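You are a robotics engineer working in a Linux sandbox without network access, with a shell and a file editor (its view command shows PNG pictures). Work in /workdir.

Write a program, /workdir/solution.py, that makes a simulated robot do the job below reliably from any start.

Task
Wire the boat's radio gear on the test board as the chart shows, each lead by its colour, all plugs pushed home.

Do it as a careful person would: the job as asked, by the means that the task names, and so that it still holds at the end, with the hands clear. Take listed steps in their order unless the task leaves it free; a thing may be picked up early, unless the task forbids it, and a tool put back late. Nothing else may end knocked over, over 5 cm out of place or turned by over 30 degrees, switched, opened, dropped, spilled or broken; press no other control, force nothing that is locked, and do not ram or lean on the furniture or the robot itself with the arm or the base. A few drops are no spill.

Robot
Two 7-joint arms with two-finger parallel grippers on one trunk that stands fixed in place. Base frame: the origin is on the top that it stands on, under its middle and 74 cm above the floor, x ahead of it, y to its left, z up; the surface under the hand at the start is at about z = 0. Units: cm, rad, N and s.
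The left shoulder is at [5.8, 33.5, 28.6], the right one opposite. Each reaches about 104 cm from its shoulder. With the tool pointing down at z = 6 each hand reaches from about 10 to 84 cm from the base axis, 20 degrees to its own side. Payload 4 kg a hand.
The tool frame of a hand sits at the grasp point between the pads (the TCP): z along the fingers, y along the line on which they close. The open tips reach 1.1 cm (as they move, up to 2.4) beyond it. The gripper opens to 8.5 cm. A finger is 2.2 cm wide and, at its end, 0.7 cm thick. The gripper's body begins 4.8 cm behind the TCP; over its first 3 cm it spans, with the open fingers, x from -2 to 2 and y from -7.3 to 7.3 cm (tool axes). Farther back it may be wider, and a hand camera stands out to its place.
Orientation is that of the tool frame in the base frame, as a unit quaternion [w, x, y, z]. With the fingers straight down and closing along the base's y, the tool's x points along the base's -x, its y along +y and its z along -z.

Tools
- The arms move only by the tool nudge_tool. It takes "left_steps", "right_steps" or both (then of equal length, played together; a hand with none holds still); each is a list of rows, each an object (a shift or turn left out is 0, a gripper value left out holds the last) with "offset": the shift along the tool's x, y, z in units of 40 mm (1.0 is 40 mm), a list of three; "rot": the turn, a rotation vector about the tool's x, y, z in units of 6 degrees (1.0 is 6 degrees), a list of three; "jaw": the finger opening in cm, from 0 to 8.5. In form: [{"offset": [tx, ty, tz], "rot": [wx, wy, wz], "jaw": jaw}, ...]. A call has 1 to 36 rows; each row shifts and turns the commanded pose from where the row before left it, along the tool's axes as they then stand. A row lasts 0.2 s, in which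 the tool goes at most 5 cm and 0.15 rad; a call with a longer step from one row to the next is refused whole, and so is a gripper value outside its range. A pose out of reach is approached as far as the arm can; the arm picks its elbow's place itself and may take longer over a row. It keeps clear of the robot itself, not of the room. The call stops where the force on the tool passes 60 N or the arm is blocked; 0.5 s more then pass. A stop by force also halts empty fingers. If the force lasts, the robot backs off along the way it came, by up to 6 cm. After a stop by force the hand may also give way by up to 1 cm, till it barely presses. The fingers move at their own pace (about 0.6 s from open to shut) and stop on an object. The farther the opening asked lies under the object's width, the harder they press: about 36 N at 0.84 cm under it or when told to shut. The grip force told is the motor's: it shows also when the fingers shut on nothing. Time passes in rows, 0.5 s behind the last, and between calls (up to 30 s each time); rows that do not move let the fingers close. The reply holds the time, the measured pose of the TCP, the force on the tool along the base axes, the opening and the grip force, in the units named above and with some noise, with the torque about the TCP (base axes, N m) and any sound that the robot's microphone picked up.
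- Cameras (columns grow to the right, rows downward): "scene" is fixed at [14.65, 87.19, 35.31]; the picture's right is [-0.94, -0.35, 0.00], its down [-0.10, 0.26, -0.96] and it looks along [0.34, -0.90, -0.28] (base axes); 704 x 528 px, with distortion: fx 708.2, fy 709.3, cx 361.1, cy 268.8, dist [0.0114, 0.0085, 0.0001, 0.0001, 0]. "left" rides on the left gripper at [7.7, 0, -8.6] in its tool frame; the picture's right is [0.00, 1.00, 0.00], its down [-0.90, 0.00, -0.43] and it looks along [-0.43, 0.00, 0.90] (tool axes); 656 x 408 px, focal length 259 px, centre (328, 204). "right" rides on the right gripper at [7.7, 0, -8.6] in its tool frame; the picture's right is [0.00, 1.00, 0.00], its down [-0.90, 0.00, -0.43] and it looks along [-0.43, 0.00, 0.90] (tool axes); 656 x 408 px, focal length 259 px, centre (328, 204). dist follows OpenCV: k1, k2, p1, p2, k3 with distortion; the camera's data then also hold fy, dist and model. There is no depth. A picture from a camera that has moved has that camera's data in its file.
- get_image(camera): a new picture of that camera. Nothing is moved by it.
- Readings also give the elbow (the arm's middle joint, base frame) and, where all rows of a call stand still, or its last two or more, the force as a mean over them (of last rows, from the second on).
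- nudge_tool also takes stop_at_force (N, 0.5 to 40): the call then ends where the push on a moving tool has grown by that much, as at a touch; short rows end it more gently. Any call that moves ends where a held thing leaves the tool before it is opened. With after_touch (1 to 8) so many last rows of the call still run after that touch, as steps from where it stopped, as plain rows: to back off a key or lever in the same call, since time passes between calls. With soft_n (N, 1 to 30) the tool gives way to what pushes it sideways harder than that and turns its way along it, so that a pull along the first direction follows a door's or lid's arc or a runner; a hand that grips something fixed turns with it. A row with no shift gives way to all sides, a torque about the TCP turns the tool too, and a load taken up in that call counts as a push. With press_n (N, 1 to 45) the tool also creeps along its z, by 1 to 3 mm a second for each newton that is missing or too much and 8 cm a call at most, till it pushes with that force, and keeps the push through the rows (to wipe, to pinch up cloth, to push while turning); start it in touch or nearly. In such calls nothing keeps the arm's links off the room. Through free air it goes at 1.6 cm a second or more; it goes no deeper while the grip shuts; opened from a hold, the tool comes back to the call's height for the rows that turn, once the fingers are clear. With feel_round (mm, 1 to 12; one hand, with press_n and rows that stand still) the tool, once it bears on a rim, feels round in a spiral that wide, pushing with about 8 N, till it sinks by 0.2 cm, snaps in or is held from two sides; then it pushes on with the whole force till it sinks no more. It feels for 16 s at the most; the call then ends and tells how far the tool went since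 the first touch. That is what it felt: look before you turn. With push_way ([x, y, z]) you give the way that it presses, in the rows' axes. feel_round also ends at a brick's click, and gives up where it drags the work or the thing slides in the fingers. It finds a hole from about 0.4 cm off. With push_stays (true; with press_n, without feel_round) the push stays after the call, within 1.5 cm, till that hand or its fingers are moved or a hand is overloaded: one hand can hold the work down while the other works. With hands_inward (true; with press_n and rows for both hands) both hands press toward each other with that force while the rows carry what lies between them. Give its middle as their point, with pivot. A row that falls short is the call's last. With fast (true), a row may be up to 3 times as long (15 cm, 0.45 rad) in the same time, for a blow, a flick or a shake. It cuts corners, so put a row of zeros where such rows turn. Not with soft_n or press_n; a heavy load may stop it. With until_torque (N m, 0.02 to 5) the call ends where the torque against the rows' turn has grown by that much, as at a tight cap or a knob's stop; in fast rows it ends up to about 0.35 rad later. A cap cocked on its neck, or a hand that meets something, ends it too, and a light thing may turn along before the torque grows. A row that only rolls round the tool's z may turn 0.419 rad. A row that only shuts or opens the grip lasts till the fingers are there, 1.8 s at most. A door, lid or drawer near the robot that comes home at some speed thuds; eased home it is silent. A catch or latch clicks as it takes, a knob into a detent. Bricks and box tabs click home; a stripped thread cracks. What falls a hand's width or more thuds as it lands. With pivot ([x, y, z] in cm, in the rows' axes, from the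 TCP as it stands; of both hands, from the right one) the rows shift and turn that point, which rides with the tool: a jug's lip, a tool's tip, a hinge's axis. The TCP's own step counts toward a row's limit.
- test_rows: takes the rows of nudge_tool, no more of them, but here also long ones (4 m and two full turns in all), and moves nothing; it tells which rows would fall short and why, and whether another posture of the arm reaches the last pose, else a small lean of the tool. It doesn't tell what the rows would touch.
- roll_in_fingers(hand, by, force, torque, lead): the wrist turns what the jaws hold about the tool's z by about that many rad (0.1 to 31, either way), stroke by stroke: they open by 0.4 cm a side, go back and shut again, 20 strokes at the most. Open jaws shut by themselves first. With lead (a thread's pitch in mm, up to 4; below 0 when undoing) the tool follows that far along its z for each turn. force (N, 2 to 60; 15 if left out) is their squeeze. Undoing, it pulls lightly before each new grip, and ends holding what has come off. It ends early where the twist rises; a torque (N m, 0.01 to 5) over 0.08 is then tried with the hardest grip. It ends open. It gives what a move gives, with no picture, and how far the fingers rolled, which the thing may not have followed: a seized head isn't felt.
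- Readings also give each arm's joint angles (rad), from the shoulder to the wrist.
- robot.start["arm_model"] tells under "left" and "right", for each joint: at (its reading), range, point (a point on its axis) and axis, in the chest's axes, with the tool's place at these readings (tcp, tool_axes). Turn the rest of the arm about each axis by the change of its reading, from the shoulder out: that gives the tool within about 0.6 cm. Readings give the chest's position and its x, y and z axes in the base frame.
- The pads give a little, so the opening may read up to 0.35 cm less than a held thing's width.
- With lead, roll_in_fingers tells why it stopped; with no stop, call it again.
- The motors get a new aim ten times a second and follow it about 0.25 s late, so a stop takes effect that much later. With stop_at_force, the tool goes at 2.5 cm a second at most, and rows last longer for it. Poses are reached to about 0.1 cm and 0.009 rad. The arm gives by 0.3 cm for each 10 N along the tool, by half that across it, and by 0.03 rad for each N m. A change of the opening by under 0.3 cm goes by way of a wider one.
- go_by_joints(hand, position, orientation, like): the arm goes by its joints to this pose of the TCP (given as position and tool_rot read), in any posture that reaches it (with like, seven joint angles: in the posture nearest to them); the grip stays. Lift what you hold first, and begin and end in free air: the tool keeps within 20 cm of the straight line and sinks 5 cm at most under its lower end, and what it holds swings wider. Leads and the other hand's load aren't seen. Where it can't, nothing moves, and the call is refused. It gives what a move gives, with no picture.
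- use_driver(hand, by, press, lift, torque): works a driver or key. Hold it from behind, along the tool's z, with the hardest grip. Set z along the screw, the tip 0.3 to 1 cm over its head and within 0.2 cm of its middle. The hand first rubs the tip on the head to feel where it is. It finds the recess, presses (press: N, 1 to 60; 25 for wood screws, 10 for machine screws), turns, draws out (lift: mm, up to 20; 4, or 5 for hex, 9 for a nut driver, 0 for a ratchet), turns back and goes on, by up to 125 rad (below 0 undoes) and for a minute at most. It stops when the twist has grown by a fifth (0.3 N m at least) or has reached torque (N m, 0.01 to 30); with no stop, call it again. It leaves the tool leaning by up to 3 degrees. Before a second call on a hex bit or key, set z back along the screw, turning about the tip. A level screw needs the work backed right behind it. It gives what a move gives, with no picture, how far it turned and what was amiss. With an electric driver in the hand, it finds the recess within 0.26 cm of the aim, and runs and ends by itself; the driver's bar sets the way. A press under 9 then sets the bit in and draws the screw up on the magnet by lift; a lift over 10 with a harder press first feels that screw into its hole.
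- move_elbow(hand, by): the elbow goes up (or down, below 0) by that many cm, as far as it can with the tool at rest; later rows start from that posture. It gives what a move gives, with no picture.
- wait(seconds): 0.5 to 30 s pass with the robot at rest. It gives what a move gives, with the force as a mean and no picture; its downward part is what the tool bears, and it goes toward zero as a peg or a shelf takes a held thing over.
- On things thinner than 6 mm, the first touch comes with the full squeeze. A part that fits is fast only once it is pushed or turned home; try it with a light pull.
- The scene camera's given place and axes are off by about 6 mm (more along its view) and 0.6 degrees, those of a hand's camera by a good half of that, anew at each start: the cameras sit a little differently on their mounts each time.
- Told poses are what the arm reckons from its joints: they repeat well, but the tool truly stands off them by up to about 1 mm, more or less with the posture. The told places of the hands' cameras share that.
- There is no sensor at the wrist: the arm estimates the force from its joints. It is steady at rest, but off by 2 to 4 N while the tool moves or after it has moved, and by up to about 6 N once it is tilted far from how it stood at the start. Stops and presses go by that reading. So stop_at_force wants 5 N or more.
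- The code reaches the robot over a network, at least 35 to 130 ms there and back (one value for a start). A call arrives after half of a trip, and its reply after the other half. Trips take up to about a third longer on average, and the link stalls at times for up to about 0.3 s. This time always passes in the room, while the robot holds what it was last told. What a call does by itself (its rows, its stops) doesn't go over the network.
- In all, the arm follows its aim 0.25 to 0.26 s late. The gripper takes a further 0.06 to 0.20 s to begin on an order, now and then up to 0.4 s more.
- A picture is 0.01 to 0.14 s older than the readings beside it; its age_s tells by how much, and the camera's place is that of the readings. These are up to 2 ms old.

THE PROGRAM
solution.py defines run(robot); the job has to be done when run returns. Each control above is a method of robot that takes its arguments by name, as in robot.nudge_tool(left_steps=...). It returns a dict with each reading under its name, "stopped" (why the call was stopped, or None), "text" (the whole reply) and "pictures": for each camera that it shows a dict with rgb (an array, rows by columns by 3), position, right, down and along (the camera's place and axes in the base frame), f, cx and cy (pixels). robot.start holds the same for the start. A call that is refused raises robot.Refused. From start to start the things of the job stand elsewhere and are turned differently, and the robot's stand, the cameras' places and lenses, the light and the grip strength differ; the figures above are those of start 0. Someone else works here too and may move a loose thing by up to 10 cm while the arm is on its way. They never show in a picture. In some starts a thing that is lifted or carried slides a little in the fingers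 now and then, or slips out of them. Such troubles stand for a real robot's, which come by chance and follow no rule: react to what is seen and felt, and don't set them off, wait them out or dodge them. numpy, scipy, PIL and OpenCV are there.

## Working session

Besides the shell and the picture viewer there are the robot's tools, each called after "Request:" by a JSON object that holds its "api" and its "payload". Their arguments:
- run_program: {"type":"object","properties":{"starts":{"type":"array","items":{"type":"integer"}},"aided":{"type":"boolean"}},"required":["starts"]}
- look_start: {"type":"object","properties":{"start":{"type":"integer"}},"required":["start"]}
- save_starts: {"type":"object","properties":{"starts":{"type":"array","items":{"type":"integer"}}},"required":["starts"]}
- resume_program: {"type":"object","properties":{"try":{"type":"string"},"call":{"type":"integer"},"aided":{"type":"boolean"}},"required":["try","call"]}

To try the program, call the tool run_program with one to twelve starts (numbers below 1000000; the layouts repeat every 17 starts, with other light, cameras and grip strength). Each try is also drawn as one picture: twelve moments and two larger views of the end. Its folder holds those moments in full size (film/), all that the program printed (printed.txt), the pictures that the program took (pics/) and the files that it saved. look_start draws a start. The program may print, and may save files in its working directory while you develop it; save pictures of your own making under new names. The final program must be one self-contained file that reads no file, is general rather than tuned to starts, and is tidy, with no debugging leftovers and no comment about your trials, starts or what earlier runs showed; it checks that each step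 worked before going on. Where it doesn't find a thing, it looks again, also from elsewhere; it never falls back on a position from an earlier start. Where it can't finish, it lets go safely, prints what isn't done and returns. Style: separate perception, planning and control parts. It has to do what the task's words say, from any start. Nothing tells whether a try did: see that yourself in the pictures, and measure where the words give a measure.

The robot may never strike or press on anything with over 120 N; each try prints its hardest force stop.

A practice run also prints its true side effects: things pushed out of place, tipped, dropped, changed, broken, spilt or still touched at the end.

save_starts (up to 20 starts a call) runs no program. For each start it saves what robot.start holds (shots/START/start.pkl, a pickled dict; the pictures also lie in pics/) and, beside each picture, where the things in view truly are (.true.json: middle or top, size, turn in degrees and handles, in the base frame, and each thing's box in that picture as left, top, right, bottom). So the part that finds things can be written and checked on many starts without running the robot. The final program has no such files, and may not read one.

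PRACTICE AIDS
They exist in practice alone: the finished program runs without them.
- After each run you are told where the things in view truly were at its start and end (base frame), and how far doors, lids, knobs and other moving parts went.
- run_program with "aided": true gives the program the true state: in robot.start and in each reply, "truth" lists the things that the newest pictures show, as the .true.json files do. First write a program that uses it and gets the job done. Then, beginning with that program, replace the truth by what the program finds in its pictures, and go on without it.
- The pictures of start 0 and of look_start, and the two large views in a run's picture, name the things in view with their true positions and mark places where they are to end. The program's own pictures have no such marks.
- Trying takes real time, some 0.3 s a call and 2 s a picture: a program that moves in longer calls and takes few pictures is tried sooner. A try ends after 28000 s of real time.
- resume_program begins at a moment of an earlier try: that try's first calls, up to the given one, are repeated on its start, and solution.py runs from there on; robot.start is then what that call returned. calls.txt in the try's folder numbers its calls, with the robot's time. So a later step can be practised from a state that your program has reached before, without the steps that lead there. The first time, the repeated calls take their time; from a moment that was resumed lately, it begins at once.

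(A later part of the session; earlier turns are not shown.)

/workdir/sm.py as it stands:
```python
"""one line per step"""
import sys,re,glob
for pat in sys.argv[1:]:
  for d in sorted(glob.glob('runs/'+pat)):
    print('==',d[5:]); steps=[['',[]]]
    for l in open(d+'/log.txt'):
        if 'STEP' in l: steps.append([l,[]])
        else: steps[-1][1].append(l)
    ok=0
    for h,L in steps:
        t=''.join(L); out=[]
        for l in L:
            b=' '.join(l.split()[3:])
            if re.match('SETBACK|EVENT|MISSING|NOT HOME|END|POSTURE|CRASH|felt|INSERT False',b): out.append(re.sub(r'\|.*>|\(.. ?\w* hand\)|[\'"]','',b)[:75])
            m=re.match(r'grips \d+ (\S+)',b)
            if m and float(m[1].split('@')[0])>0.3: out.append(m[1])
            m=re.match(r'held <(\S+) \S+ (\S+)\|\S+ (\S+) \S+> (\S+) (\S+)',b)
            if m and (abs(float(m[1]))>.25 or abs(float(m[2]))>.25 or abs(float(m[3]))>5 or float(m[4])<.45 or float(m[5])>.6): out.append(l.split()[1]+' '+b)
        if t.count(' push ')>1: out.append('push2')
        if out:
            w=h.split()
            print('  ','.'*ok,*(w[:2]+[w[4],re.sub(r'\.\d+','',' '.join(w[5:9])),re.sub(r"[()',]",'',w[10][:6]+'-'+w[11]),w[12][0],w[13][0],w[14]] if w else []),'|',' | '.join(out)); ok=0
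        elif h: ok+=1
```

```bash
cd /workdir && sed -n '/^c139/,/^c240/p' runs/013_start88/log.txt | grep -v survey | cut -c1-220; awk '$1>=139 && $1<=240' runs/013_start88/moves.txt | cut -c1-260
```

```text
c139 v42 t253 order ('yellow', 'red') 0.30 {}
c139 v42 t253 STEP yellow <38.63 31.48 0.61|11.4 -8.1 -5.3> ('MOTOR', 'IN') left False 0
c144 v44 t262    close yellow <38.49 31.39 0.76|6.4 5.8 -4.1> 2.72 err [-0.11 -0.01 0.06] 5.00 0
c146 v45 t264    fine yellow <38.49 31.36 0.74|5.6 4.2 -5.5> 0.92 err [-0.11 -0.04 0.04] 5.00 0
c146 v45 t264    grips 8 1.34@-2.7/1.4/z2.5/r5.4 1.45@-4.3/1.4/z2.5/r5.4 4.29@-0.3/2.2/z2.5/r4.0
c150 v45 t272 EVENT left left hand out of reach, approached as far as the arm can: row 5 (row 5: joint 4 at its end (1 is at the shoulder); short by 0.6 cm
c154 v45 t279 SETBACK the plug could not be carried all the way
c158 v47 t285 order ('yellow', 'red') 0.30 {}
c158 v47 t285 STEP yellow <38.68 31.44 0.66|8.5 -6.8 -1.5> ('MOTOR', 'IN') left False 0
c163 v49 t294    close yellow <38.60 31.40 0.90|5.8 6.4 -11.1> 2.65 err [-0.10 -0.00 0.20] 4.00 0
c165 v50 t296    fine yellow <38.59 31.37 0.70|4.4 1.0 -4.3> 0.82 err [-0.11 -0.03 -0.00] 4.00 0
c165 v50 t296    grips 9 1.39@-2.7/1.4/z2.5/r5.5 1.45@-4.3/1.4/z2.5/r5.5 3.67@-0.3/2.2/z2.5/r4.1
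c173 v50 t313 SETBACK the plug could not be carried all the way
c177 v52 t319 order ('yellow', 'red') 1.10 {}
c177 v52 t319 STEP yellow <38.66 31.42 0.56|9.8 -7.7 -2.3> ('MOTOR', 'IN') left False 0
c182 v54 t327    close yellow <38.53 31.31 0.83|4.9 6.8 -8.7> 2.72 err [-0.07 0.01 0.13] 4.00 0
c184 v55 t329    fine yellow <38.54 31.28 0.69|3.8 1.6 -5.3> 0.89 err [-0.06 -0.02 -0.01] 4.00 0
c184 v55 t329    grips 9 1.45@-4.3/1.4/z2.5/r5.8 1.55@-5.3/1.4/z2.5/r5.8 3.68@-0.3/2.2/z2.5/r4.1
c188 v55 t336 EVENT injected drop
c192 v55 t344 SETBACK the plug could not be carried all the way
c196 v57 t350 order ('yellow', 'red') 1.90 {}
c196 v57 t350 STEP yellow <38.76 31.36 0.62|8.0 -7.4 0.0> ('MOTOR', 'IN') left False 0
c201 v59 t359    close yellow <38.62 31.25 0.88|3.8 6.6 -12.9> 2.69 err [-0.08 -0.05 0.18] 3.00 0
c203 v60 t361    fine yellow <38.60 31.24 0.68|2.6 1.1 -4.3> 0.89 err [-0.10 -0.06 -0.02] 3.00 0
c203 v60 t361    grips 8 1.44@-2.7/1.4/z2.5/r5.7 1.45@-4.3/1.4/z2.5/r5.7 3.48@-0.3/2.2/z2.5/r4.1
c206 v60 t368 SETBACK stopped in row 12 (left hand): the force on the tool changed by as much as was asked; the commanded pose now lies on the row's line, as far along as the tool got
c210 v62 t374 order ('yellow', 'red') 2.70 {}
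c210 v62 t374 STEP yellow <38.76 31.39 0.56|7.8 -7.1 -2.9> ('MOTOR', 'IN') left False 0
c215 v64 t383    close yellow <38.60 31.20 0.81|2.3 6.3 -5.2> 2.73 err [-0.10 -0.10 0.11] 3.00 0
c217 v65 t385    fine yellow <38.61 31.19 0.71|1.9 0.9 -6.5> 0.87 err [-0.09 -0.11 0.01] 3.00 0
c217 v65 t385    grips 9 1.29@-1.7/2.2/z2.5/r5.4 1.34@-2.7/1.4/z2.5/r5.4 2.10@-0.3/2.2/z2.5/r4.1
c220 v65 t392 SETBACK stopped in row 12 (left hand): the force on the tool changed by as much as was asked; the commanded pose now lies on the row's line, as far along as the tool got
c224 v67 t398 order ('yellow', 'red') 3.50 {}
c224 v67 t398 STEP yellow <38.77 31.33 0.57|6.6 -4.6 -1.1> ('MOTOR', 'IN') left False 0
c229 v69 t406    close yellow <38.62 31.22 0.65|1.7 2.7 -4.6> 2.70 err [-0.08 -0.08 -0.05] 3.00 0
c231 v70 t408    fine yellow <38.62 31.20 0.70|1.6 1.9 -6.6> 0.92 err [-0.08 -0.10 0.00] 3.00 0
c231 v70 t408    grips 9 1.10@-0.8/1.9/z2.5/r3.9 1.14@-1.7/2.2/z2.5/r3.9 1.71@-0.3/2.2/z2.5/r3.9
c234 v70 t415 SETBACK stopped in row 12 (left hand): the force on the tool changed by as much as was asked; the commanded pose now lies on the row's line, as far along as the tool got
c238 v72 t421 order ('red', 'yellow') 4.00 {}
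c238 v72 t421 STEP red <37.23 22.15 0.70|-15.6 -2.2 -0.2> ('CONTROLLER', 'BATT') left False 0
c243 v74 t430    close red <37.17 22.16 0.54|-15.8 -1.5 2.4> 2.74 err [-0.13 -0.04 -0.16] -16.00 0
c245 v75 t431    fine red <37.20 22.17 0.63|-15.4 -0.2 3.3> 0.92 err [-0.10 -0.03 -0.07] -16.00 0
c245 v75 t431    grips 8 0.00@-0.3/2.2/z2.5/r0.0 0.14@0.1/2.2/z2.5/r0.0 0.00@-0.3/2.2/z2.5/r0.0
c252 v76 t443    front <0.33 0.00 -1.82|0.0 -0.1 0.0> 1.41 world <40.40 22.02 3.00|-0.1 -0.0 -0.1> err [-0.00 0.02 -0.10] 0.00 0
c252 v76 t443    held <-0.01 -0.01 -0.01|0.2 -2.1 -0.1> 0.94 0.20
c252 v76 t443    seen red <40.40 22.01 2.99|-0.1 -1.1 -0.1> None err [-0.00 0.01 -0.11] 0.00 0
c252 v76 t443    socket [1.30 0.02 -0.00]
c254 v76 t449    push 18 1 <0.05 -0.00 -0.05|-0.3 -0.6 0.1> [-0.4, -1.4, -1.8]
c254 v76 t449 INSERT True -0.05
c261 v78 t459 order ('red', 'yellow') 3.90 {}
c261 v78 t459 STEP red <39.70 33.49 0.70|7.9 -5.9 -0.2> ('BATTERY', 'OUT') left False 0
c266 v80 t468    close red <39.60 33.44 0.70|2.8 3.0 8.8> 2.63 err [-0.10 -0.06 0.00] 4.00 0
c268 v81 t470    fine red <39.59 33.46 0.66|4.1 -0.8 5.5> 0.90 err [-0.11 -0.04 -0.04] 4.00 0
c268 v81 t470    grips 9 1.02@0.1/1.9/z2.5/r0.0 1.08@-0.3/1.9/z2.5/r0.0 1.33@-0.3/2.2/z2.5/r0.0
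c271 v81 t476 SETBACK stopped in row 12 (left hand): the force on the tool changed by as much as was asked; the commanded pose now lies on the row's line, as far along as the tool got
c275 v83 t482 order ('red', 'yellow') 3.90 {}
c275 v83 t482 STEP red <39.70 33.47 0.71|6.7 -4.3 -0.9> ('BATTERY', 'OUT') left False 0
c280 v85 t490    close red <39.62 33.41 0.66|2.6 3.5 10.7> 2.57 err [-0.08 -0.09 -0.04] 4.00 0
c282 v86 t492    fine red <39.58 33.46 0.72|2.8 7.7 5.0> 0.82 err [-0.12 -0.04 0.02] 4.00 0
c282 v86 t492    grips 10 1.27@1.2/2.2/z2.7/r0.0 1.32@1.2/1.9/z2.7/r0.0 1.84@-0.3/2.2/z2.6/r0.0
c285 v86 t499 SETBACK stopped in row 11 (left hand): the force on the tool changed by as much as was asked; the commanded pose now lies on the row's line, as far along as the tool got
c289 v88 t504 order ('yellow', 'red') 4.40 {}
c289 v88 t504 STEP yellow <38.81 31.31 0.67|12.1 -2.6 -3.0> ('MOTOR', 'IN') left False 0
c294 v90 t513    close yellow <38.66 31.17 0.58|8.9 0.6 -5.6> 2.70 err [-0.04 -0.03 -0.12] 9.00 0
c296 v91 t515    fine yellow <38.69 31.16 0.70|8.4 2.1 -7.6> 0.91 err [-0.01 -0.04 0.00] 9.00 0
c296 v91 t515    grips 9 1.01@-0.8/1.9/z2.5/r4.5 1.02@-0.8/2.2/z2.5/r4.5 1.53@-0.3/2.2/z2.5/r3.6
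c299 v91 t521 SETBACK stopped in row 12 (left hand): the force on the tool changed by as much as was asked; the commanded pose now lies on the row's line, as far along as the tool got
c303 v93 t526 order ('yellow', 'red') 0.80 {}
c303 v93 t526 STEP yellow <37.15 38.68 0.74|4.9 -7.4 6.4> ('CONTROLLER', 'MOTOR') left False 0
c308 v95 t535    close yellow <37.03 38.59 0.61|-1.8 0.9 -1.5> 2.77 err [-0.07 -0.01 -0.09] -2.00 0
c310 v96 t537    fine yellow <37.04 38.59 0.63|-1.8 -0.1 -1.1> 0.94 err [-0.06 -0.01 -0.07] -2.00 0
c310 v96 t537    grips 9 0.00@-0.3/2.2/z2.5/r0.0 0.14@0.1/2.2/z2.5/r0.0 0.00@-0.3/2.2/z2.5/r0.0
c317 v97 t556    front <0.22 -0.00 -1.87|0.0 -0.2 0.0> 1.41 world <40.43 18.45 3.12|-0.0 0.0 -0.2> err [-0.07 -0.05 -0.08] 0.00 0
c317 v97 t556    held <0.05 -0.01 0.03|0.1 0.3 -0.0> 0.93 0.11
c317 v97 t556    seen yellow <40.45 18.45 3.14|0.0 0.2 -0.2> None err [-0.05 -0.05 -0.06] 0.00 0
c317 v97 t556    socket [1.30 -0.00 -0.00]
c319 v97 t561    push 18 1 <0.02 0.02 -0.06|-0.4 -0.4 0.3> [-2.5, -0.1, 0.6]
c319 v97 t561 INSERT True -0.02
c326 v99 t571 order ('yellow', 'red') 0.80 {}
c326 v99 t571 STEP yellow <39.27 28.83 0.96|47.7 -4.6 8.7> ('MOTOR', 'IN') left False 0
c331 v101 t580    close yellow <39.26 28.89 0.78|47.2 0.1 1.6> 2.64 err [-0.04 -0.01 0.08] 128.00 0
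c333 v102 t583    fine yellow <39.26 28.89 0.69|46.9 -0.4 1.0> 0.88 err [-0.04 -0.01 -0.01] 128.00 0
c333 v102 t583    grips 10 0.00@-0.3/2.2/z2.5/r0.0 0.14@0.1/2.2/z2.5/r0.0 0.00@-0.3/2.2/z2.5/r0.0
c340 v103 t602    front <0.33 -0.00 -1.80|0.0 -0.2 0.0> 1.41 world <40.31 7.03 2.96|0.5 0.0 0.1> err [0.01 0.03 -0.04] 110.00 0
c340 v103 t602    held <-0.02 0.03 -0.03|0.6 -0.2 -0.1> 0.95 0.09
c340 v103 t602    seen yellow <40.30 7.05 2.94|0.5 -0.1 0.1> None err [0.00 0.05 -0.06] 110.00 0
c340 v103 t602    socket [1.30 0.02 -0.00]
c342 v103 t608    push 18 1 <0.07 0.05 0.01|-0.4 -0.5 -0.2> [-3.4, 0.3, 1.1]
c342 v103 t608 INSERT True -0.07
c349 v105 t618 order ('red',) 0.40 {}
c349 v105 t618 STEP red <39.93 33.56 0.66|19.5 -3.9 0.4> ('BATTERY', 'OUT') left False 0
c354 v107 t627    close red <39.80 33.50 0.59|16.9 -0.6 1.8> 2.68 err [-0.10 -0.00 -0.11] 17.00 0
c356 v108 t629    fine red <39.82 33.50 0.62|16.9 -0.5 1.4> 0.89 err [-0.08 -0.00 -0.08] 17.00 0
c356 v108 t629    grips 10 0.00@-0.3/2.2/z2.5/r0.0 0.14@0.1/2.2/z2.5/r0.0 0.00@-0.3/2.2/z2.5/r0.0
c363 v109 t641    front <0.78 -0.00 -1.83|0.0 -0.3 0.0> 1.41 world <40.36 29.99 2.96|0.1 -0.5 0.0> err [-0.04 -0.01 -0.04] 0.00 0
c363 v109 t641    held <-0.00 0.01 -0.01|0.5 -2.6 -0.1> 0.98 0.23
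c363 v109 t641    seen red <40.36 30.00 2.95|0.1 -1.8 0.0> None err [-0.04 -0.00 -0.05] 0.00 0
c363 v109 t641    socket [1.28 -0.00 -0.00]
c365 v109 t647    push 18 1 <0.04 0.04 -0.04|-0.3 -0.7 0.3> [-1.5, -0.9, -1.1]
c365 v109 t647 INSERT True -0.04
c373 v111 t655    home? red <0.06 0.01 -0.00|1.0 -0.2 -0.2> 0.99
c373 v111 t655    home? red <0.07 -0.02 -0.01|0.3 -0.3 3.9> 0.83
c373 v111 t655    home? yellow <0.08 -0.01 -0.00|1.1 -0.1 8.1> 0.96
c373 v111 t655    home? white <-0.02 -0.01 -0.00|0.2 -0.0 0.2> 0.86
c378 v113 t664    home? yellow <0.05 0.03 -0.00|0.9 -0.2 -0.1> 0.96
c378 v113 t664    home? white <0.01 -0.03 -0.01|-0.0 -0.2 1.2> 0.93
c378 v113 t664    home? blue <0.04 -0.02 0.00|-0.2 0.1 -5.6> 1.00
c378 v113 t664    home? blue <0.04 -0.02 0.00|-0.7 0.2 -17.0> 0.86
c382 v115 t669 FINAL
c382 v115 t669 END real 641.03 cpu 35.98
140 258.6 nudge r <38.09 -45.91 29.90|-24.8 -10.3 -0.0> F [-0.1, -1.1, 2.2] 8.51 0.1 J [-0.66 0.26 -0.34 1.61 0.07 1.46 3.01]
141 260.9 nudge l <43.42 37.80 9.17|0.1 -9.8 0.0> F [0.0, -1.4, -0.5] 8.51 0.1 J [-0.60 0.72 -0.75 1.85 0.56 0.98 2.72]
143 262.7 nudge l <44.19 25.34 8.26|0.2 -20.0 0.0> F [-0.4, -2.1, -0.8] 8.51 0.0 J [-0.28 0.87 -0.74 1.64 0.46 1.19 2.53]
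145 264.8 nudge l <38.36 31.41 8.04|6.8 6.0 -0.0> F [1.2, -1.7, 1.3] 8.51 0.0 J [-0.40 0.48 -0.60 2.30 0.74 0.44 2.21]
147 266.5 nudge l <35.74 31.15 8.04|6.0 4.3 0.1> F [0.6, 0.1, 0.2] 1.41 0.1 J [-0.42 0.46 -0.63 2.35 0.72 0.44 2.22]
148 269.3 nudge l <35.65 31.17 2.65|6.0 4.1 0.1> F [0.2, -0.3, 1.4] 1.41 0.1 J [-0.14 0.57 -0.28 2.41 1.01 0.20 1.95]
149 270.6 nudge l <35.65 31.17 2.66|6.0 4.1 0.1> F [0.2, -1.1, 1.7] 0.72 28.8 J [-0.14 0.57 -0.28 2.41 1.01 0.20 1.95]
150 272.8 nudge l <31.84 30.74 2.84|6.0 4.1 0.1> F [0.6, -0.7, 0.6] 0.72 28.8 J [0.08 0.52 -0.03 2.53 1.12 0.03 1.81] left hand out of reach, approached as far as the arm can: row 5 (row 5: joint 4 at its end (1 is at the shoulder); short by 0.6 cm and 0.0 rad
151 274.9 nudge l <35.64 31.08 2.81|5.4 4.1 0.1> F [-1.3, -0.2, 0.7] 0.72 28.6 J [-0.16 0.57 -0.31 2.40 1.02 0.21 1.95]
152 276.0 nudge l <35.74 31.16 2.64|5.4 4.3 0.1> F [-0.7, -0.7, 2.7] 0.72 28.9 J [-0.15 0.58 -0.30 2.40 1.03 0.21 1.94] stopped in row 1 (left hand): the force on the tool changed by as much as was asked; the commanded pose now lies on the row's line, as far a
153 277.5 nudge l <35.74 31.16 2.64|5.4 4.3 0.1> F [-1.0, -0.7, 1.9] 1.48 0.1 J [-0.15 0.58 -0.29 2.40 1.03 0.21 1.94]
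154 279.5 nudge l <35.67 31.10 10.97|5.4 4.3 0.1> F [0.6, -1.0, 0.0] 1.48 0.0 J [-0.56 0.40 -0.80 2.31 0.61 0.55 2.34]
155 281.6 nudge l <37.38 21.02 29.99|-0.2 -15.2 -0.4> F [0.7, -1.2, 0.1] 8.51 0.1 J [-0.41 0.45 -1.04 1.58 0.23 1.55 2.49]
156 285.5 nudge r <37.33 -3.10 29.97|0.3 -14.9 0.1> F [-0.8, -0.7, 0.9] 8.51 0.0 J [0.27 0.54 -0.66 1.30 0.12 1.57 2.26]
159 290.1 nudge r <38.04 -45.97 29.84|-25.0 -10.4 -0.1> F [0.1, -1.3, 1.0] 8.51 0.0 J [-0.69 0.27 -0.38 1.61 0.08 1.46 3.00]
160 292.5 nudge l <41.67 39.28 13.24|-0.0 -19.9 -0.2> F [-0.1, -1.9, -0.1] 8.51 0.1 J [-0.66 0.77 -0.85 1.70 0.52 1.31 2.77]
162 294.3 nudge l <44.20 23.49 13.27|-0.0 -20.0 -0.2> F [0.0, -1.8, -0.3] 8.51 0.0 J [-0.30 0.83 -0.86 1.59 0.45 1.32 2.48]
164 296.4 nudge l <38.45 31.46 8.00|5.6 6.3 0.1> F [0.9, -0.7, 1.6] 8.51 0.1 J [-0.45 0.50 -0.68 2.30 0.82 0.46 2.15]
166 298.3 nudge l <34.37 31.06 8.03|4.4 -0.1 -0.2> F [0.5, -1.9, 0.9] 1.44 0.0 J [-0.53 0.52 -0.79 2.32 0.71 0.56 2.25]
167 301.2 nudge l <34.24 31.07 2.47|4.4 -0.2 -0.2> F [0.7, -1.0, 1.9] 1.44 0.0 J [-0.32 0.63 -0.51 2.37 0.98 0.35 2.01]
168 302.8 nudge l <34.35 31.08 2.50|4.4 -0.2 -0.2> F [0.2, -0.7, 1.0] 0.27 28.8 J [-0.32 0.63 -0.52 2.37 0.97 0.35 2.02]
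169 305.8 nudge l <27.63 30.94 2.46|3.4 -2.9 1.1> F [0.8, -1.4, 1.3] 0.27 28.9 J [-0.36 0.64 -0.64 2.53 1.25 0.39 1.66] stopped in row 7 (left hand): the force on the tool changed by as much as was asked; the commanded pose now lies on the row's line, as far a
170 309.0 nudge l <34.26 31.07 2.47|4.2 0.2 0.1> F [-0.2, -1.4, 0.5] 0.27 29.0 J [-0.43 0.69 -0.69 2.37 1.15 0.46 1.83]
171 309.8 nudge l <34.30 30.98 2.47|4.2 0.2 0.1> F [-1.1, -1.7, 0.9] 0.27 28.5 J [-0.43 0.69 -0.69 2.37 1.15 0.46 1.83]
172 311.1 nudge l <34.30 30.99 2.46|4.2 0.2 0.1> F [-1.2, -2.2, 0.8] 1.06 0.0 J [-0.43 0.69 -0.69 2.37 1.15 0.46 1.83]
173 313.1 nudge l <34.27 31.01 10.97|4.2 0.2 0.1> F [0.1, -0.8, 0.5] 1.06 0.0 J [-0.72 0.52 -1.06 2.29 0.73 0.72 2.20]
174 315.2 nudge l <37.39 21.02 29.99|0.0 -14.9 0.0> F [-0.3, -1.3, -0.3] 8.51 0.1 J [-0.49 0.54 -1.24 1.58 0.33 1.58 2.35]
175 319.1 nudge r <37.58 -3.06 29.88|0.0 -15.4 0.0> F [-0.2, -0.7, 1.3] 8.51 0.0 J [0.26 0.56 -0.68 1.29 0.13 1.58 2.24]
178 323.6 nudge r <37.93 -45.92 29.92|-24.9 -9.9 0.0> F [-0.5, -2.1, 0.3] 8.51 0.1 J [-0.71 0.26 -0.41 1.62 0.08 1.45 3.00]
179 325.9 nudge l <41.75 38.38 10.27|0.0 -19.9 0.0> F [0.2, -2.3, -0.5] 8.51 0.1 J [-0.70 0.90 -1.01 1.73 0.68 1.32 2.59]
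181 327.7 nudge l <44.11 24.55 10.28|0.0 -19.9 0.0> F [-0.1, -1.5, -1.3] 8.51 0.1 J [-0.38 0.94 -0.99 1.62 0.61 1.32 2.37]
183 329.8 nudge l <38.34 31.23 8.00|4.8 6.7 0.1> F [1.4, -1.2, 0.3] 8.51 0.1 J [-0.59 0.57 -0.89 2.31 1.01 0.56 1.96]
185 331.7 nudge l <33.25 30.92 8.00|3.9 -0.1 -0.1> F [0.1, -1.0, 0.9] 1.37 0.1 J [-0.65 0.58 -0.98 2.35 0.88 0.64 2.06]
186 334.6 nudge l <33.22 30.92 2.45|3.9 -0.1 -0.1> F [-0.2, -2.0, 0.5] 1.37 0.1 J [-0.46 0.70 -0.73 2.40 1.20 0.48 1.77]
187 336.0 nudge l <33.22 30.92 2.45|3.9 -0.1 -0.1> F [0.0, -1.1, 1.3] 0.3 28.5 J [-0.46 0.70 -0.73 2.40 1.20 0.48 1.77]
188 338.5 nudge l <28.98 30.60 2.67|3.9 -0.1 -0.1> F [-0.7, -0.5, -0.1] 0.3 28.7 J [-0.52 0.73 -0.87 2.53 1.42 0.54 1.48]
189 340.7 nudge l <33.36 30.94 2.73|3.8 0.2 0.2> F [-1.6, -0.9, 0.4] 0.3 28.4 J [-0.56 0.76 -0.89 2.40 1.27 0.60 1.69]
190 341.5 nudge l <33.29 30.98 2.53|3.8 0.2 0.2> F [-0.6, -1.3, 1.9] 0.3 28.8 J [-0.55 0.77 -0.89 2.40 1.29 0.60 1.67]
191 342.8 nudge l <33.29 30.98 2.54|3.8 0.2 0.2> F [-1.0, -0.8, 2.1] 1.1 0.0 J [-0.55 0.77 -0.89 2.40 1.29 0.60 1.67]
192 344.8 nudge l <33.30 30.93 11.05|3.8 0.2 0.2> F [-0.5, -1.6, -0.8] 1.1 0.1 J [-0.80 0.60 -1.23 2.31 0.85 0.80 2.05]
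193 346.9 nudge l <37.37 20.97 29.99|-0.1 -15.1 -0.1> F [-1.2, -2.4, 0.3] 8.51 0.0 J [-0.52 0.61 -1.37 1.58 0.40 1.61 2.26]
194 350.8 nudge r <37.32 -3.09 29.99|0.1 -14.7 0.0> F [-0.2, -0.2, 0.9] 8.51 0.0 J [0.25 0.55 -0.71 1.30 0.15 1.57 2.23]
197 355.4 nudge r <37.97 -45.92 29.92|-24.8 -10.1 0.0> F [0.0, -0.5, 1.3] 8.51 0.1 J [-0.70 0.26 -0.40 1.62 0.08 1.46 3.00]
198 357.8 nudge l <42.22 37.66 8.33|-0.1 -19.9 -0.0> F [-0.2, -2.8, -0.6] 8.51 0.2 J [-0.72 1.02 -1.11 1.73 0.79 1.36 2.48]
200 359.6 nudge l <43.96 25.05 8.35|-0.1 -19.8 -0.0> F [-1.7, -0.8, -1.1] 8.51 0.1 J [-0.43 1.03 -1.09 1.65 0.72 1.34 2.29]
202 361.6 nudge l <38.43 31.27 8.09|4.0 6.9 -0.1> F [1.0, -1.5, 0.2] 8.51 0.0 J [-0.70 0.68 -1.09 2.31 1.14 0.70 1.84]
204 363.5 nudge l <36.96 31.16 8.06|2.7 0.0 0.2> F [0.5, -2.4, 1.1] 2.24 0.0 J [-0.72 0.74 -1.14 2.24 0.99 0.83 2.00]
205 366.6 nudge l <36.98 31.16 3.24|2.7 0.0 0.2> F [0.4, -1.0, -0.7] 2.24 0.1 J [-0.61 0.83 -0.98 2.28 1.19 0.72 1.84] stopped in row 12 (left hand): the force on the tool changed by as much as was asked; the commanded pose now lies on the row's line, as far a
206 368.6 nudge l <36.93 31.19 10.96|2.6 0.2 0.1> F [0.7, -0.3, 0.3] 2.24 0.1 J [-0.78 0.69 -1.22 2.21 0.89 0.88 2.09]
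207 370.7 nudge l <37.26 21.10 30.05|-0.3 -14.9 -0.1> F [-0.9, -1.1, -1.2] 8.51 0.1 J [-0.53 0.62 -1.39 1.58 0.41 1.62 2.25]
208 374.6 nudge r <37.22 -3.05 29.94|0.1 -15.1 0.0> F [-0.3, -0.1, 1.7] 8.51 0.0 J [0.25 0.55 -0.70 1.30 0.14 1.57 2.23]
211 379.2 nudge r <38.07 -45.98 29.98|-24.9 -10.1 0.1> F [-0.7, -0.6, 2.1] 8.51 0.1 J [-0.73 0.27 -0.43 1.61 0.09 1.46 2.99]
212 381.5 nudge l <41.96 39.39 13.20|-0.0 -19.7 -0.2> F [-0.1, -2.2, 0.3] 8.51 0.0 J [-0.79 0.96 -1.20 1.69 0.75 1.48 2.53]
214 383.3 nudge l <44.12 23.48 13.27|-0.0 -19.7 -0.2> F [-0.2, -1.9, -1.1] 8.51 0.0 J [-0.41 0.98 -1.16 1.59 0.66 1.44 2.27]
216 385.4 nudge l <38.42 31.21 7.95|2.4 6.4 -0.1> F [0.6, -1.0, 0.8] 8.51 0.1 J [-0.72 0.71 -1.12 2.30 1.15 0.73 1.86]
218 387.2 nudge l <41.22 31.28 7.91|1.9 0.1 -0.3> F [0.9, -0.4, 0.3] 1.44 0.2 J [-0.70 0.82 -1.13 2.11 0.99 0.90 2.08]
219 390.2 nudge l <41.30 31.29 3.25|1.9 0.1 -0.3> F [0.4, -0.8, 1.9] 1.44 0.0 J [-0.62 0.89 -1.01 2.14 1.14 0.81 1.97] stopped in row 12 (left hand): the force on the tool changed by as much as was asked; the commanded pose now lies on the row's line, as far a
220 392.1 nudge l <41.21 31.25 10.94|1.9 0.1 -0.3> F [0.4, -0.2, 0.4] 1.44 0.0 J [-0.74 0.76 -1.20 2.08 0.90 0.96 2.15]
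221 394.3 nudge l <37.33 20.85 29.90|0.1 -15.1 0.5> F [0.7, -0.8, -1.4] 8.51 0.0 J [-0.51 0.62 -1.38 1.57 0.41 1.62 2.24]
222 398.2 nudge r <37.45 -3.11 30.02|0.1 -14.8 0.0> F [-0.4, -0.1, 0.7] 8.51 0.1 J [0.24 0.56 -0.72 1.30 0.15 1.57 2.23]
225 402.7 nudge r <38.10 -45.97 29.98|-24.7 -10.1 -0.1> F [0.1, -1.3, 1.5] 8.51 0.0 J [-0.74 0.27 -0.46 1.61 0.10 1.46 2.98]
226 405.0 nudge l <42.33 38.22 10.24|0.2 -19.9 0.0> F [-0.3, -1.9, -0.2] 8.51 0.1 J [-0.74 1.00 -1.15 1.71 0.78 1.42 2.49]
228 406.8 nudge l <43.90 24.29 10.30|-0.1 -19.9 -0.0> F [0.4, -1.8, 1.5] 8.51 0.1 J [-0.43 1.02 -1.14 1.63 0.71 1.39 2.26]
230 408.9 nudge l <38.59 31.10 7.97|1.5 2.9 -0.2> F [0.6, -1.0, 1.4] 8.51 0.0 J [-0.72 0.76 -1.15 2.24 1.07 0.81 1.97]
232 410.6 nudge l <37.89 31.08 7.98|1.6 -0.0 -0.1> F [1.7, -1.0, 0.9] 1.94 0.0 J [-0.72 0.78 -1.16 2.21 1.01 0.86 2.01]
233 413.7 nudge l <37.87 31.07 3.22|1.6 -0.0 0.0> F [-0.5, -2.0, 2.0] 1.94 0.1 J [-0.62 0.86 -1.01 2.25 1.19 0.76 1.87] stopped in row 12 (left hand): the force on the tool changed by as much as was asked; the commanded pose now lies on the row's line, as far 
234 415.6 nudge l <37.85 31.13 11.02|1.6 -0.0 -0.1> F [-1.1, -1.1, 0.4] 1.94 0.0 J [-0.78 0.72 -1.24 2.18 0.90 0.92 2.10]
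235 417.8 nudge l <37.45 21.06 29.95|-0.3 -15.1 -0.1> F [0.6, -1.8, -0.1] 8.47 0.0 J [-0.53 0.64 -1.40 1.58 0.42 1.62 2.24]
236 421.7 nudge r <37.22 -3.09 30.00|0.5 -14.9 -0.1> F [-0.9, -0.2, 1.4] 8.51 0.1 J [0.23 0.56 -0.74 1.30 0.16 1.57 2.22]
239 426.2 nudge r <37.86 -45.89 29.97|-25.3 -10.3 -0.1> F [-0.8, -1.1, 1.9] 8.51 0.1 J [-0.76 0.27 -0.48 1.61 0.10 1.46 2.97]
240 428.4 nudge l <43.25 28.29 8.20|-0.0 -19.8 -0.2> F [-0.2, -2.3, -0.2] 8.47 0.1 J [-0.51 1.03 -1.11 1.69 0.75 1.34 2.32]
```

View /workdir/runs/013_start88/film.png

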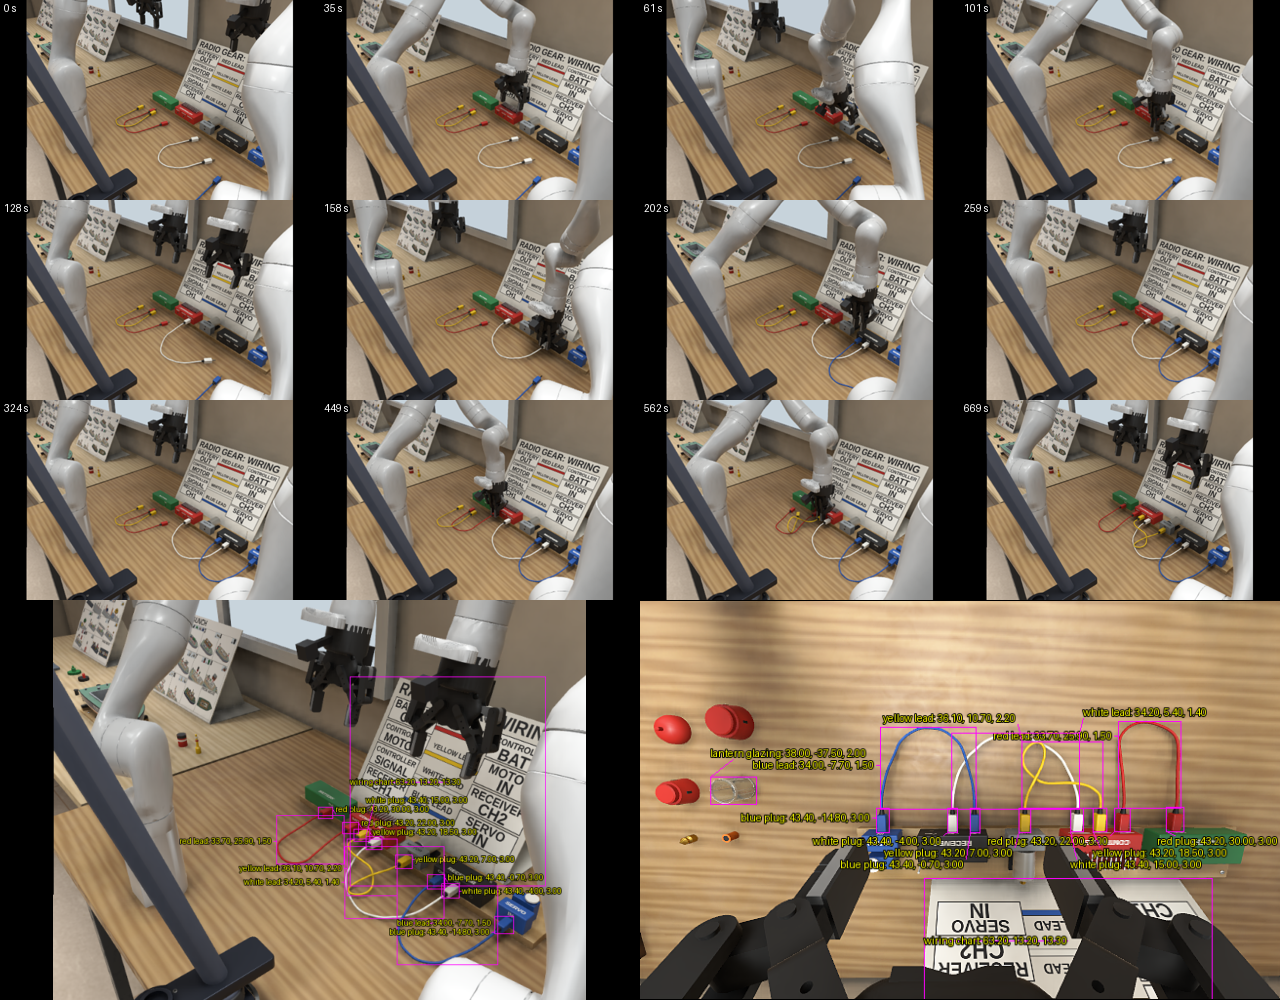

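```bash
cd /workdir && cat cl.py && python3 cl.py 013_start88:45 013_start88:70 013_start88:81 && ls -la v | tail -5
```

```text
"""show clutter around a close-up: python3 cl.py run:view ..."""
from ev import *
ims=[]
for a in sys.argv[1:]:
    name,iv=a.split(':'); iv=int(iv); r=Run(name)
    for l in open(r.dir+'/log.txt'):
        m=re.match(r'c\d+ v%d t\d+ +fine (\w+) <(.*?)\|(.*?)>'%iv,l)
        if m: p=Plug(m[1],pose([float(x) for x in m[2].split()],*[float(x) for x in m[3].split()]))
    views=[r.view(k) for k in (iv-2,iv-1,iv)]
    b=r.board(iv); x,y,_=b.local(p.pose.place)
    P,L=find_clutter(views,b,(x-11,min(x+11,-.3)),(y-11,y+11),.15)
    for v in views:
        w=100;c=v.project(p.pose.place).astype(int)
        ims.append(cv2.resize(np.pad(v.rgb.astype(np.uint8),((w,w),(w,w),(0,0)))[c[1]:c[1]+2*w,c[0]:c[0]+2*w][::-1,::-1],(280,280)))
    A=np.full((280,280,3),90,np.uint8);B=A.copy()
    for q,l in zip(P,L):
        u=(int(140-(q[1]-p.pose.place[1])*20),int(140-(q[0]-p.pose.place[0])*20))
        cv2.circle(A,u,1,[(255,0,0),(255,255,0),(255,255,255),(0,80,255),(0,0,0)][l],-1)
        cv2.circle(B,u,2,cv2.applyColorMap(np.uint8([[np.clip(q[2]/6*255,0,255)]]),cv2.COLORMAP_JET)[0,0,::-1].tolist(),-1)
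    ims+=[A,B]
save('v/a.png',grid(ims,5))
-rw-r--r--  1 agent agent 3224801 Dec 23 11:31 g.png
-rw-r--r--  1 agent agent  367507 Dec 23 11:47 h.png
-rw-r--r--  1 agent agent 3504150 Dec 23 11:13 sc0.png
-rw-r--r--  1 agent agent 3628124 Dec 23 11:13 sc1.png
-rw-r--r--  1 agent agent 3709449 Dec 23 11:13 sc2.png
```

View /workdir/v/a.png

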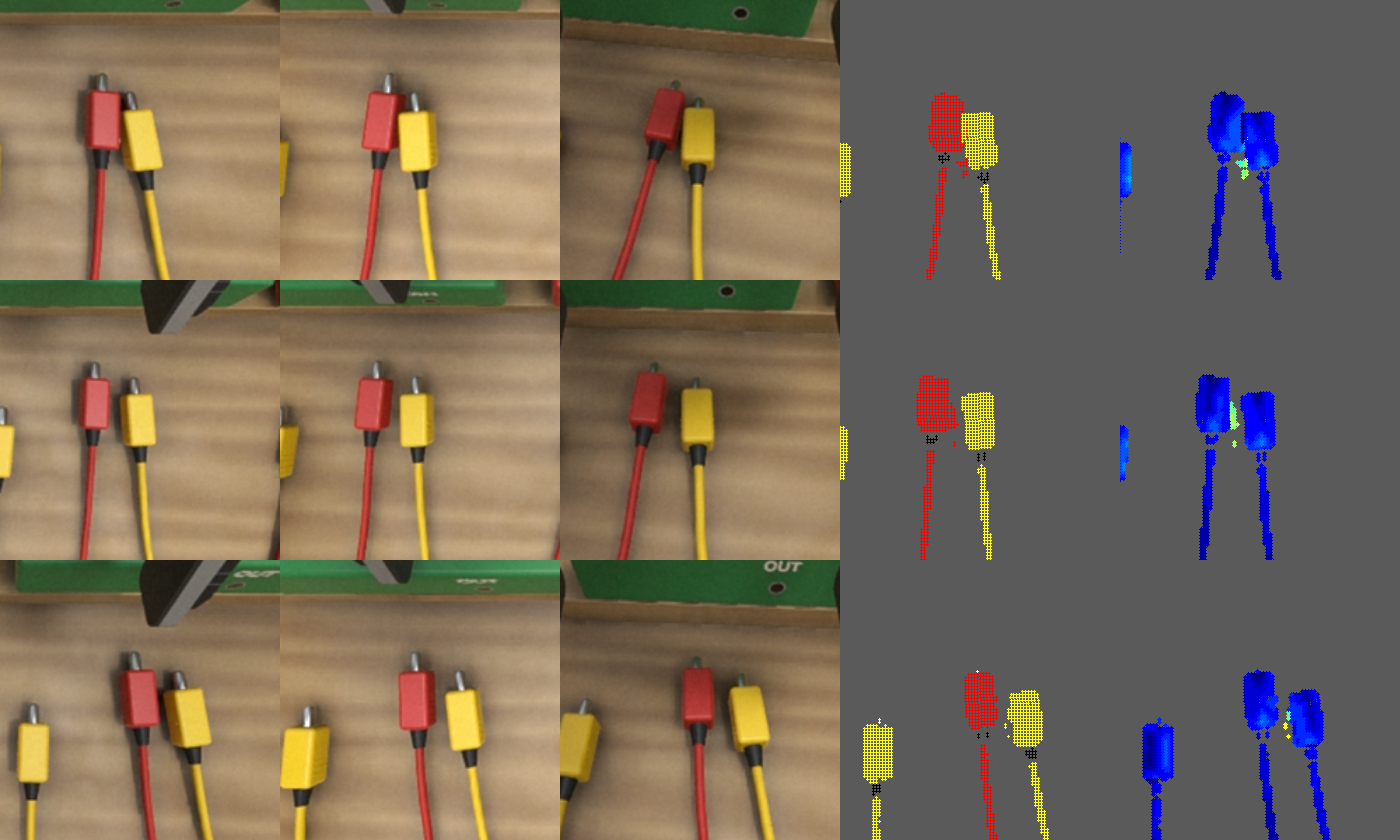

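```bash
cd /workdir && for s in 69 70 73 74 78 79 81 83 84; do echo == $s; grep -n "SETBACK\|EVENT" runs/013_start$s/log.txt | grep -v "slipped out" | cut -c1-170 | awk '{k=$1; sub(/.*:/,"",k); $1=k; print}' | grep -v "injected drop" ; done; grep -h "out of reach" runs/01[0-3]*/moves.txt | cut -c1-250 | head -30
```

```text
== 69
c154 v46 t274 SETBACK the held thing left the tool
c196 v57 t346 SETBACK the held thing left the tool
c215 v62 t378 SETBACK the held thing left the tool
== 70
c190 v55 t345 SETBACK the held thing left the tool
== 73
== 74
c122 v37 t209 SETBACK the held thing left the tool
c247 v70 t443 SETBACK the held thing left the tool
c287 v81 t513 SETBACK the held thing left the tool
c325 v92 t586 SETBACK the held thing left the tool
c363 v103 t651 SETBACK the held thing left the tool
c382 v108 t692 SETBACK the held thing left the tool
== 78
c95 v30 t161 SETBACK the held thing left the tool
c116 v36 t196 SETBACK the held thing left the tool
c268 v78 t469 SETBACK the held thing left the tool
c310 v89 t541 SETBACK the plug could not be carried all the way
c333 v95 t586 SETBACK the held thing left the tool
c537 v151 t959 SETBACK the held thing left the tool
c556 v156 t993 SETBACK the held thing left the tool
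c683 v190 t1220 SETBACK the held thing left the tool
c702 v195 t1254 SETBACK the held thing left the tool
c723 v201 t1288 SETBACK the held thing left the tool
c742 v206 t1329 SETBACK the held thing left the tool
== 79
c81 v26 t137 SETBACK the plug could not be carried all the way
c253 v72 t446 SETBACK the held thing left the tool
c265 v77 t468 SETBACK the plug has moved
c430 v127 t773 SETBACK the held thing left the tool
c501 v152 t884 SETBACK the held thing left the tool
== 81
c303 v85 t551 SETBACK the held thing left the tool
c322 v90 t585 SETBACK the held thing left the tool
c343 v96 t621 SETBACK the held thing left the tool
c429 v119 t782 SETBACK the held thing left the tool
c466 v129 t846 SETBACK the plug could not be carried all the way
c480 v134 t869 SETBACK stopped in row 12 (right hand): the force on the tool changed by as much as was asked; the commanded pose now lies on the row's line, as far al
c501 v140 t906 SETBACK the held thing left the tool
== 83
c181 v53 t323 SETBACK the held thing left the tool
c269 v76 t474 SETBACK the plug could not be carried all the way
c387 v108 t685 SETBACK the held thing left the tool
c406 v113 t719 SETBACK the held thing left the tool
== 84
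c114 v36 t200 SETBACK the held thing left the tool
c154 v47 t270 SETBACK the held thing left the tool
c313 v89 t562 SETBACK the held thing left the tool
219 411.6 nudge l <38.18 -32.71 10.83|0.2 3.4 -0.2> F [-0.3, -0.2, -0.1] 8.51 0.0 J [1.13 1.38 -0.50 0.05 0.55 1.69 1.99] left hand out of reach, approached as far as the arm can: row 4 (row 4: joint 4 at its end (1 is at the shoulder); short by 1.6 
240 455.0 nudge l <38.44 -25.69 11.75|-0.0 -18.9 -0.1> F [-1.1, 1.4, 1.4] 8.51 0.1 J [0.93 1.38 -0.54 0.07 0.25 1.87 2.11] left hand out of reach, approached as far as the arm can: row 11 (row 11: joint 4 at its end (1 is at the shoulder); short by 3
242 456.4 nudge l <37.51 -27.87 11.66|0.1 -14.7 -0.5> F [-0.4, 0.3, 1.9] 8.51 0.1 J [0.99 1.38 -0.48 0.04 0.25 1.84 2.09] left hand out of reach, approached as far as the arm can: row 1 (row 1: joint 4 at its end (1 is at the shoulder); short by 1.4 
247 467.9 nudge l <30.57 -35.64 19.52|-56.0 5.0 -0.3> F [-0.5, 1.3, 0.5] 8.51 0.0 J [1.27 1.27 2.37 0.04 -2.34 1.81 2.88] left hand out of reach, approached as far as the arm can: row 3 (row 3: joint 4 at its end (1 is at the shoulder); short by 2.1 
155 297.6 nudge r <42.44 29.43 10.29|0.0 -0.5 0.1> F [0.7, -1.4, 1.4] 8.53 0.1 J [1.03 1.39 -0.34 0.03 0.33 1.73 2.10] right hand out of reach, approached as far as the arm can: row 3 (row 3: joint 4 at its end (1 is at the shoulder); short by 1.9 cm
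193 339.6 nudge r <42.90 22.38 9.79|0.2 -19.5 0.0> F [0.9, 0.3, -1.0] 8.51 0.2 J [0.86 1.43 -0.48 0.02 0.20 1.91 2.21] right hand out of reach, approached as far as the arm can: row 10 (row 10: joint 4 at its end (1 is at the shoulder); short by 2.9 
218 402.7 nudge l <37.54 -33.00 10.77|0.0 3.4 -0.1> F [0.0, -0.6, -1.5] 8.48 0.0 J [1.14 1.38 -0.44 0.06 0.49 1.69 1.99] left hand out of reach, approached as far as the arm can: row 4 (row 4: joint 4 at its end (1 is at the shoulder); short by 1.6 c
155 286.2 nudge r <42.38 29.50 10.41|0.1 -0.8 0.3> F [1.2, -1.4, 0.9] 8.51 0.1 J [1.02 1.37 -0.35 0.07 0.33 1.70 2.09] right hand out of reach, approached as far as the arm can: row 3 (row 3: joint 4 at its end (1 is at the shoulder); short by 1.9 cm
195 356.6 nudge r <43.15 22.24 9.90|0.3 -19.5 0.4> F [0.9, -0.6, 1.9] 8.52 0.1 J [0.85 1.42 -0.50 0.04 0.22 1.89 2.21] right hand out of reach, approached as far as the arm can: row 10 (row 10: joint 4 at its end (1 is at the shoulder); short by 3.1 
150 272.8 nudge l <31.84 30.74 2.84|6.0 4.1 0.1> F [0.6, -0.7, 0.6] 0.72 28.8 J [0.08 0.52 -0.03 2.53 1.12 0.03 1.81] left hand out of reach, approached as far as the arm can: row 5 (row 5: joint 4 at its end (1 is at the shoulder); short by 0.6 cm a
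```

```bash
cd /workdir && python3 sm.py '013_start78' | cut -c1-200; python3 sm.py '01[01]_start[357][714]' | cut -c1-200
```

```text
== 013_start78
   .. c80 v27 red <36 15 0|-12 3 BATT-OUT l F 0 | EVENT injected drop | SETBACK the held thing left the tool
    c99 v32 red <40 19 0|-0 -4 BATT-OUT l F 0 | EVENT injected drop | SETBACK the held thing left the tool
    c120 v38 red <40 19 0|-3 -5 BATT-OUT l F 0 | EVENT injected drop | SETBACK the plug slipped out of the fingers
    c137 v43 red <35 6 0|-28 4 CONT-BATT l F 0 | EVENT injected drop | SETBACK the plug slipped out of the fingers
   ... c216 v64 blue <29 -18 0|6 7 SERV-IN r F -6 | EVENT injected drop | SETBACK the plug slipped out of the fingers
    c233 v69 blue <29 -16 0|11 5 SERV-IN r F 0 | EVENT injected drop | SETBACK the plug slipped out of the fingers
    c251 v74 blue <40 -24 0|5 1 SERV-IN r F 0 | EVENT injected drop | SETBACK the held thing left the tool
   . c295 v86 blue <29 -8 0|51 -5 RECE-CH1 l F 0 | 0.73@0.1/1.9/z2.5/r0.0 | EVENT injected drop | SETBACK the plug could not be carried all the way
    c316 v91 blue <30 -7 0|62 -0 RECE-CH1 l F 0 | 0.34@0.1/2.2/z2.5/r0.0 | EVENT injected drop | SETBACK the held thing left the tool
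    c337 v97 blue <41 -11 0|16 -1 RECE-CH1 l F 0 | EVENT injected drop | SETBACK the plug slipped out of the fingers
    c354 v102 red <40 19 0|-2 -6 BATT-OUT l F 0 | EVENT injected drop | SETBACK the plug slipped out of the fingers
    c372 v107 blue <40 -12 0|16 -0 RECE-CH1 l F 0 | EVENT injected drop | SETBACK the plug slipped out of the fingers
   .. c431 v123 blue <41 -12 0|19 4 RECE-CH1 l F 0 | EVENT injected drop | SETBACK the plug slipped out of the fingers
    c449 v128 white <36 2 0|14 1 PARK-25/8 r F 0 | EVENT injected drop | SETBACK the plug slipped out of the fingers
   .. c504 v143 yellow <38 25 0|3 -3 MOTO-IN l F 0 | EVENT injected drop | SETBACK the plug slipped out of the fingers
    c522 v148 yellow <40 4 0|-25 6 MOTO-IN r F 0 | EVENT injected drop | SETBACK the held thing left the tool
    c541 v153 yellow <42 -2 1|-22 -5 MOTO-IN r F 0 | EVENT injected drop | SETBACK the held thing left the tool
   . c583 v164 yellow <35 20 0|62 -6 CONT-MOTOR l F 0 | 1.29@-2.7/1.4/z2.5/r4.3 | EVENT injected drop | SETBACK the plug slipped out of the fingers
   ... c666 v186 white <30 -7 0|1 1 RECE-CH2 r F 0 | EVENT injected drop | SETBACK the held thing left the tool
    c687 v192 white <40 -14 0|-6 -4 RECE-CH2 r F 0 | EVENT injected drop | SETBACK the held thing left the tool
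    c706 v197 white <40 -14 0|-4 -3 RECE-CH2 r F 0 | EVENT injected drop | SETBACK the held thing left the tool
    c727 v203 white <27 8 0|69 -0 CONT-SIGNAL l F 0 | EVENT injected drop | SETBACK the held thing left the tool | END real 1646.23 cpu 70.82
== 010_start54
   .... c132 v39 yellow <38 31 0|5 0 MOTO-IN l F 0 | 1.39@-2.7/1.4/z2.5/r5.3
    c151 v44 yellow <34 28 0|-0 -1 MOTO-IN r F 0 | EVENT right right hand out of reach, approached as far as the arm can: row 
   .. c220 v62 red <39 33 0|3 -0 BATT-OUT l F 0 | END real 649.64 cpu 26.99
== 011_start51
   ......... c237 v67 blue <29 -18 1|-73 -2 SERV-IN l F 0 | END real 636.56 cpu 29.87
== 011_start57
   ..... c149 v44 yellow <26 13 0|23 4 MOTO-IN r F 0 | 0.35@0.1/2.2/z2.5/r0.0
   .. c218 v62 blue <20 -26 0|-82 -0 SERV-IN l F 0 | END real 607.79 cpu 25.69
== 011_start71
   .... c132 v39 yellow <38 31 0|8 -6 MOTO-IN l F 0 | 1.44@-2.7/1.4/z2.5/r5.5
    c151 v44 yellow <34 28 0|-4 5 MOTO-IN r F 0 | EVENT right right hand out of reach, approached as far as the arm can: row 
   .. c220 v62 red <39 32 0|5 -1 BATT-OUT l F 0 | END real 602.65 cpu 25.62
```

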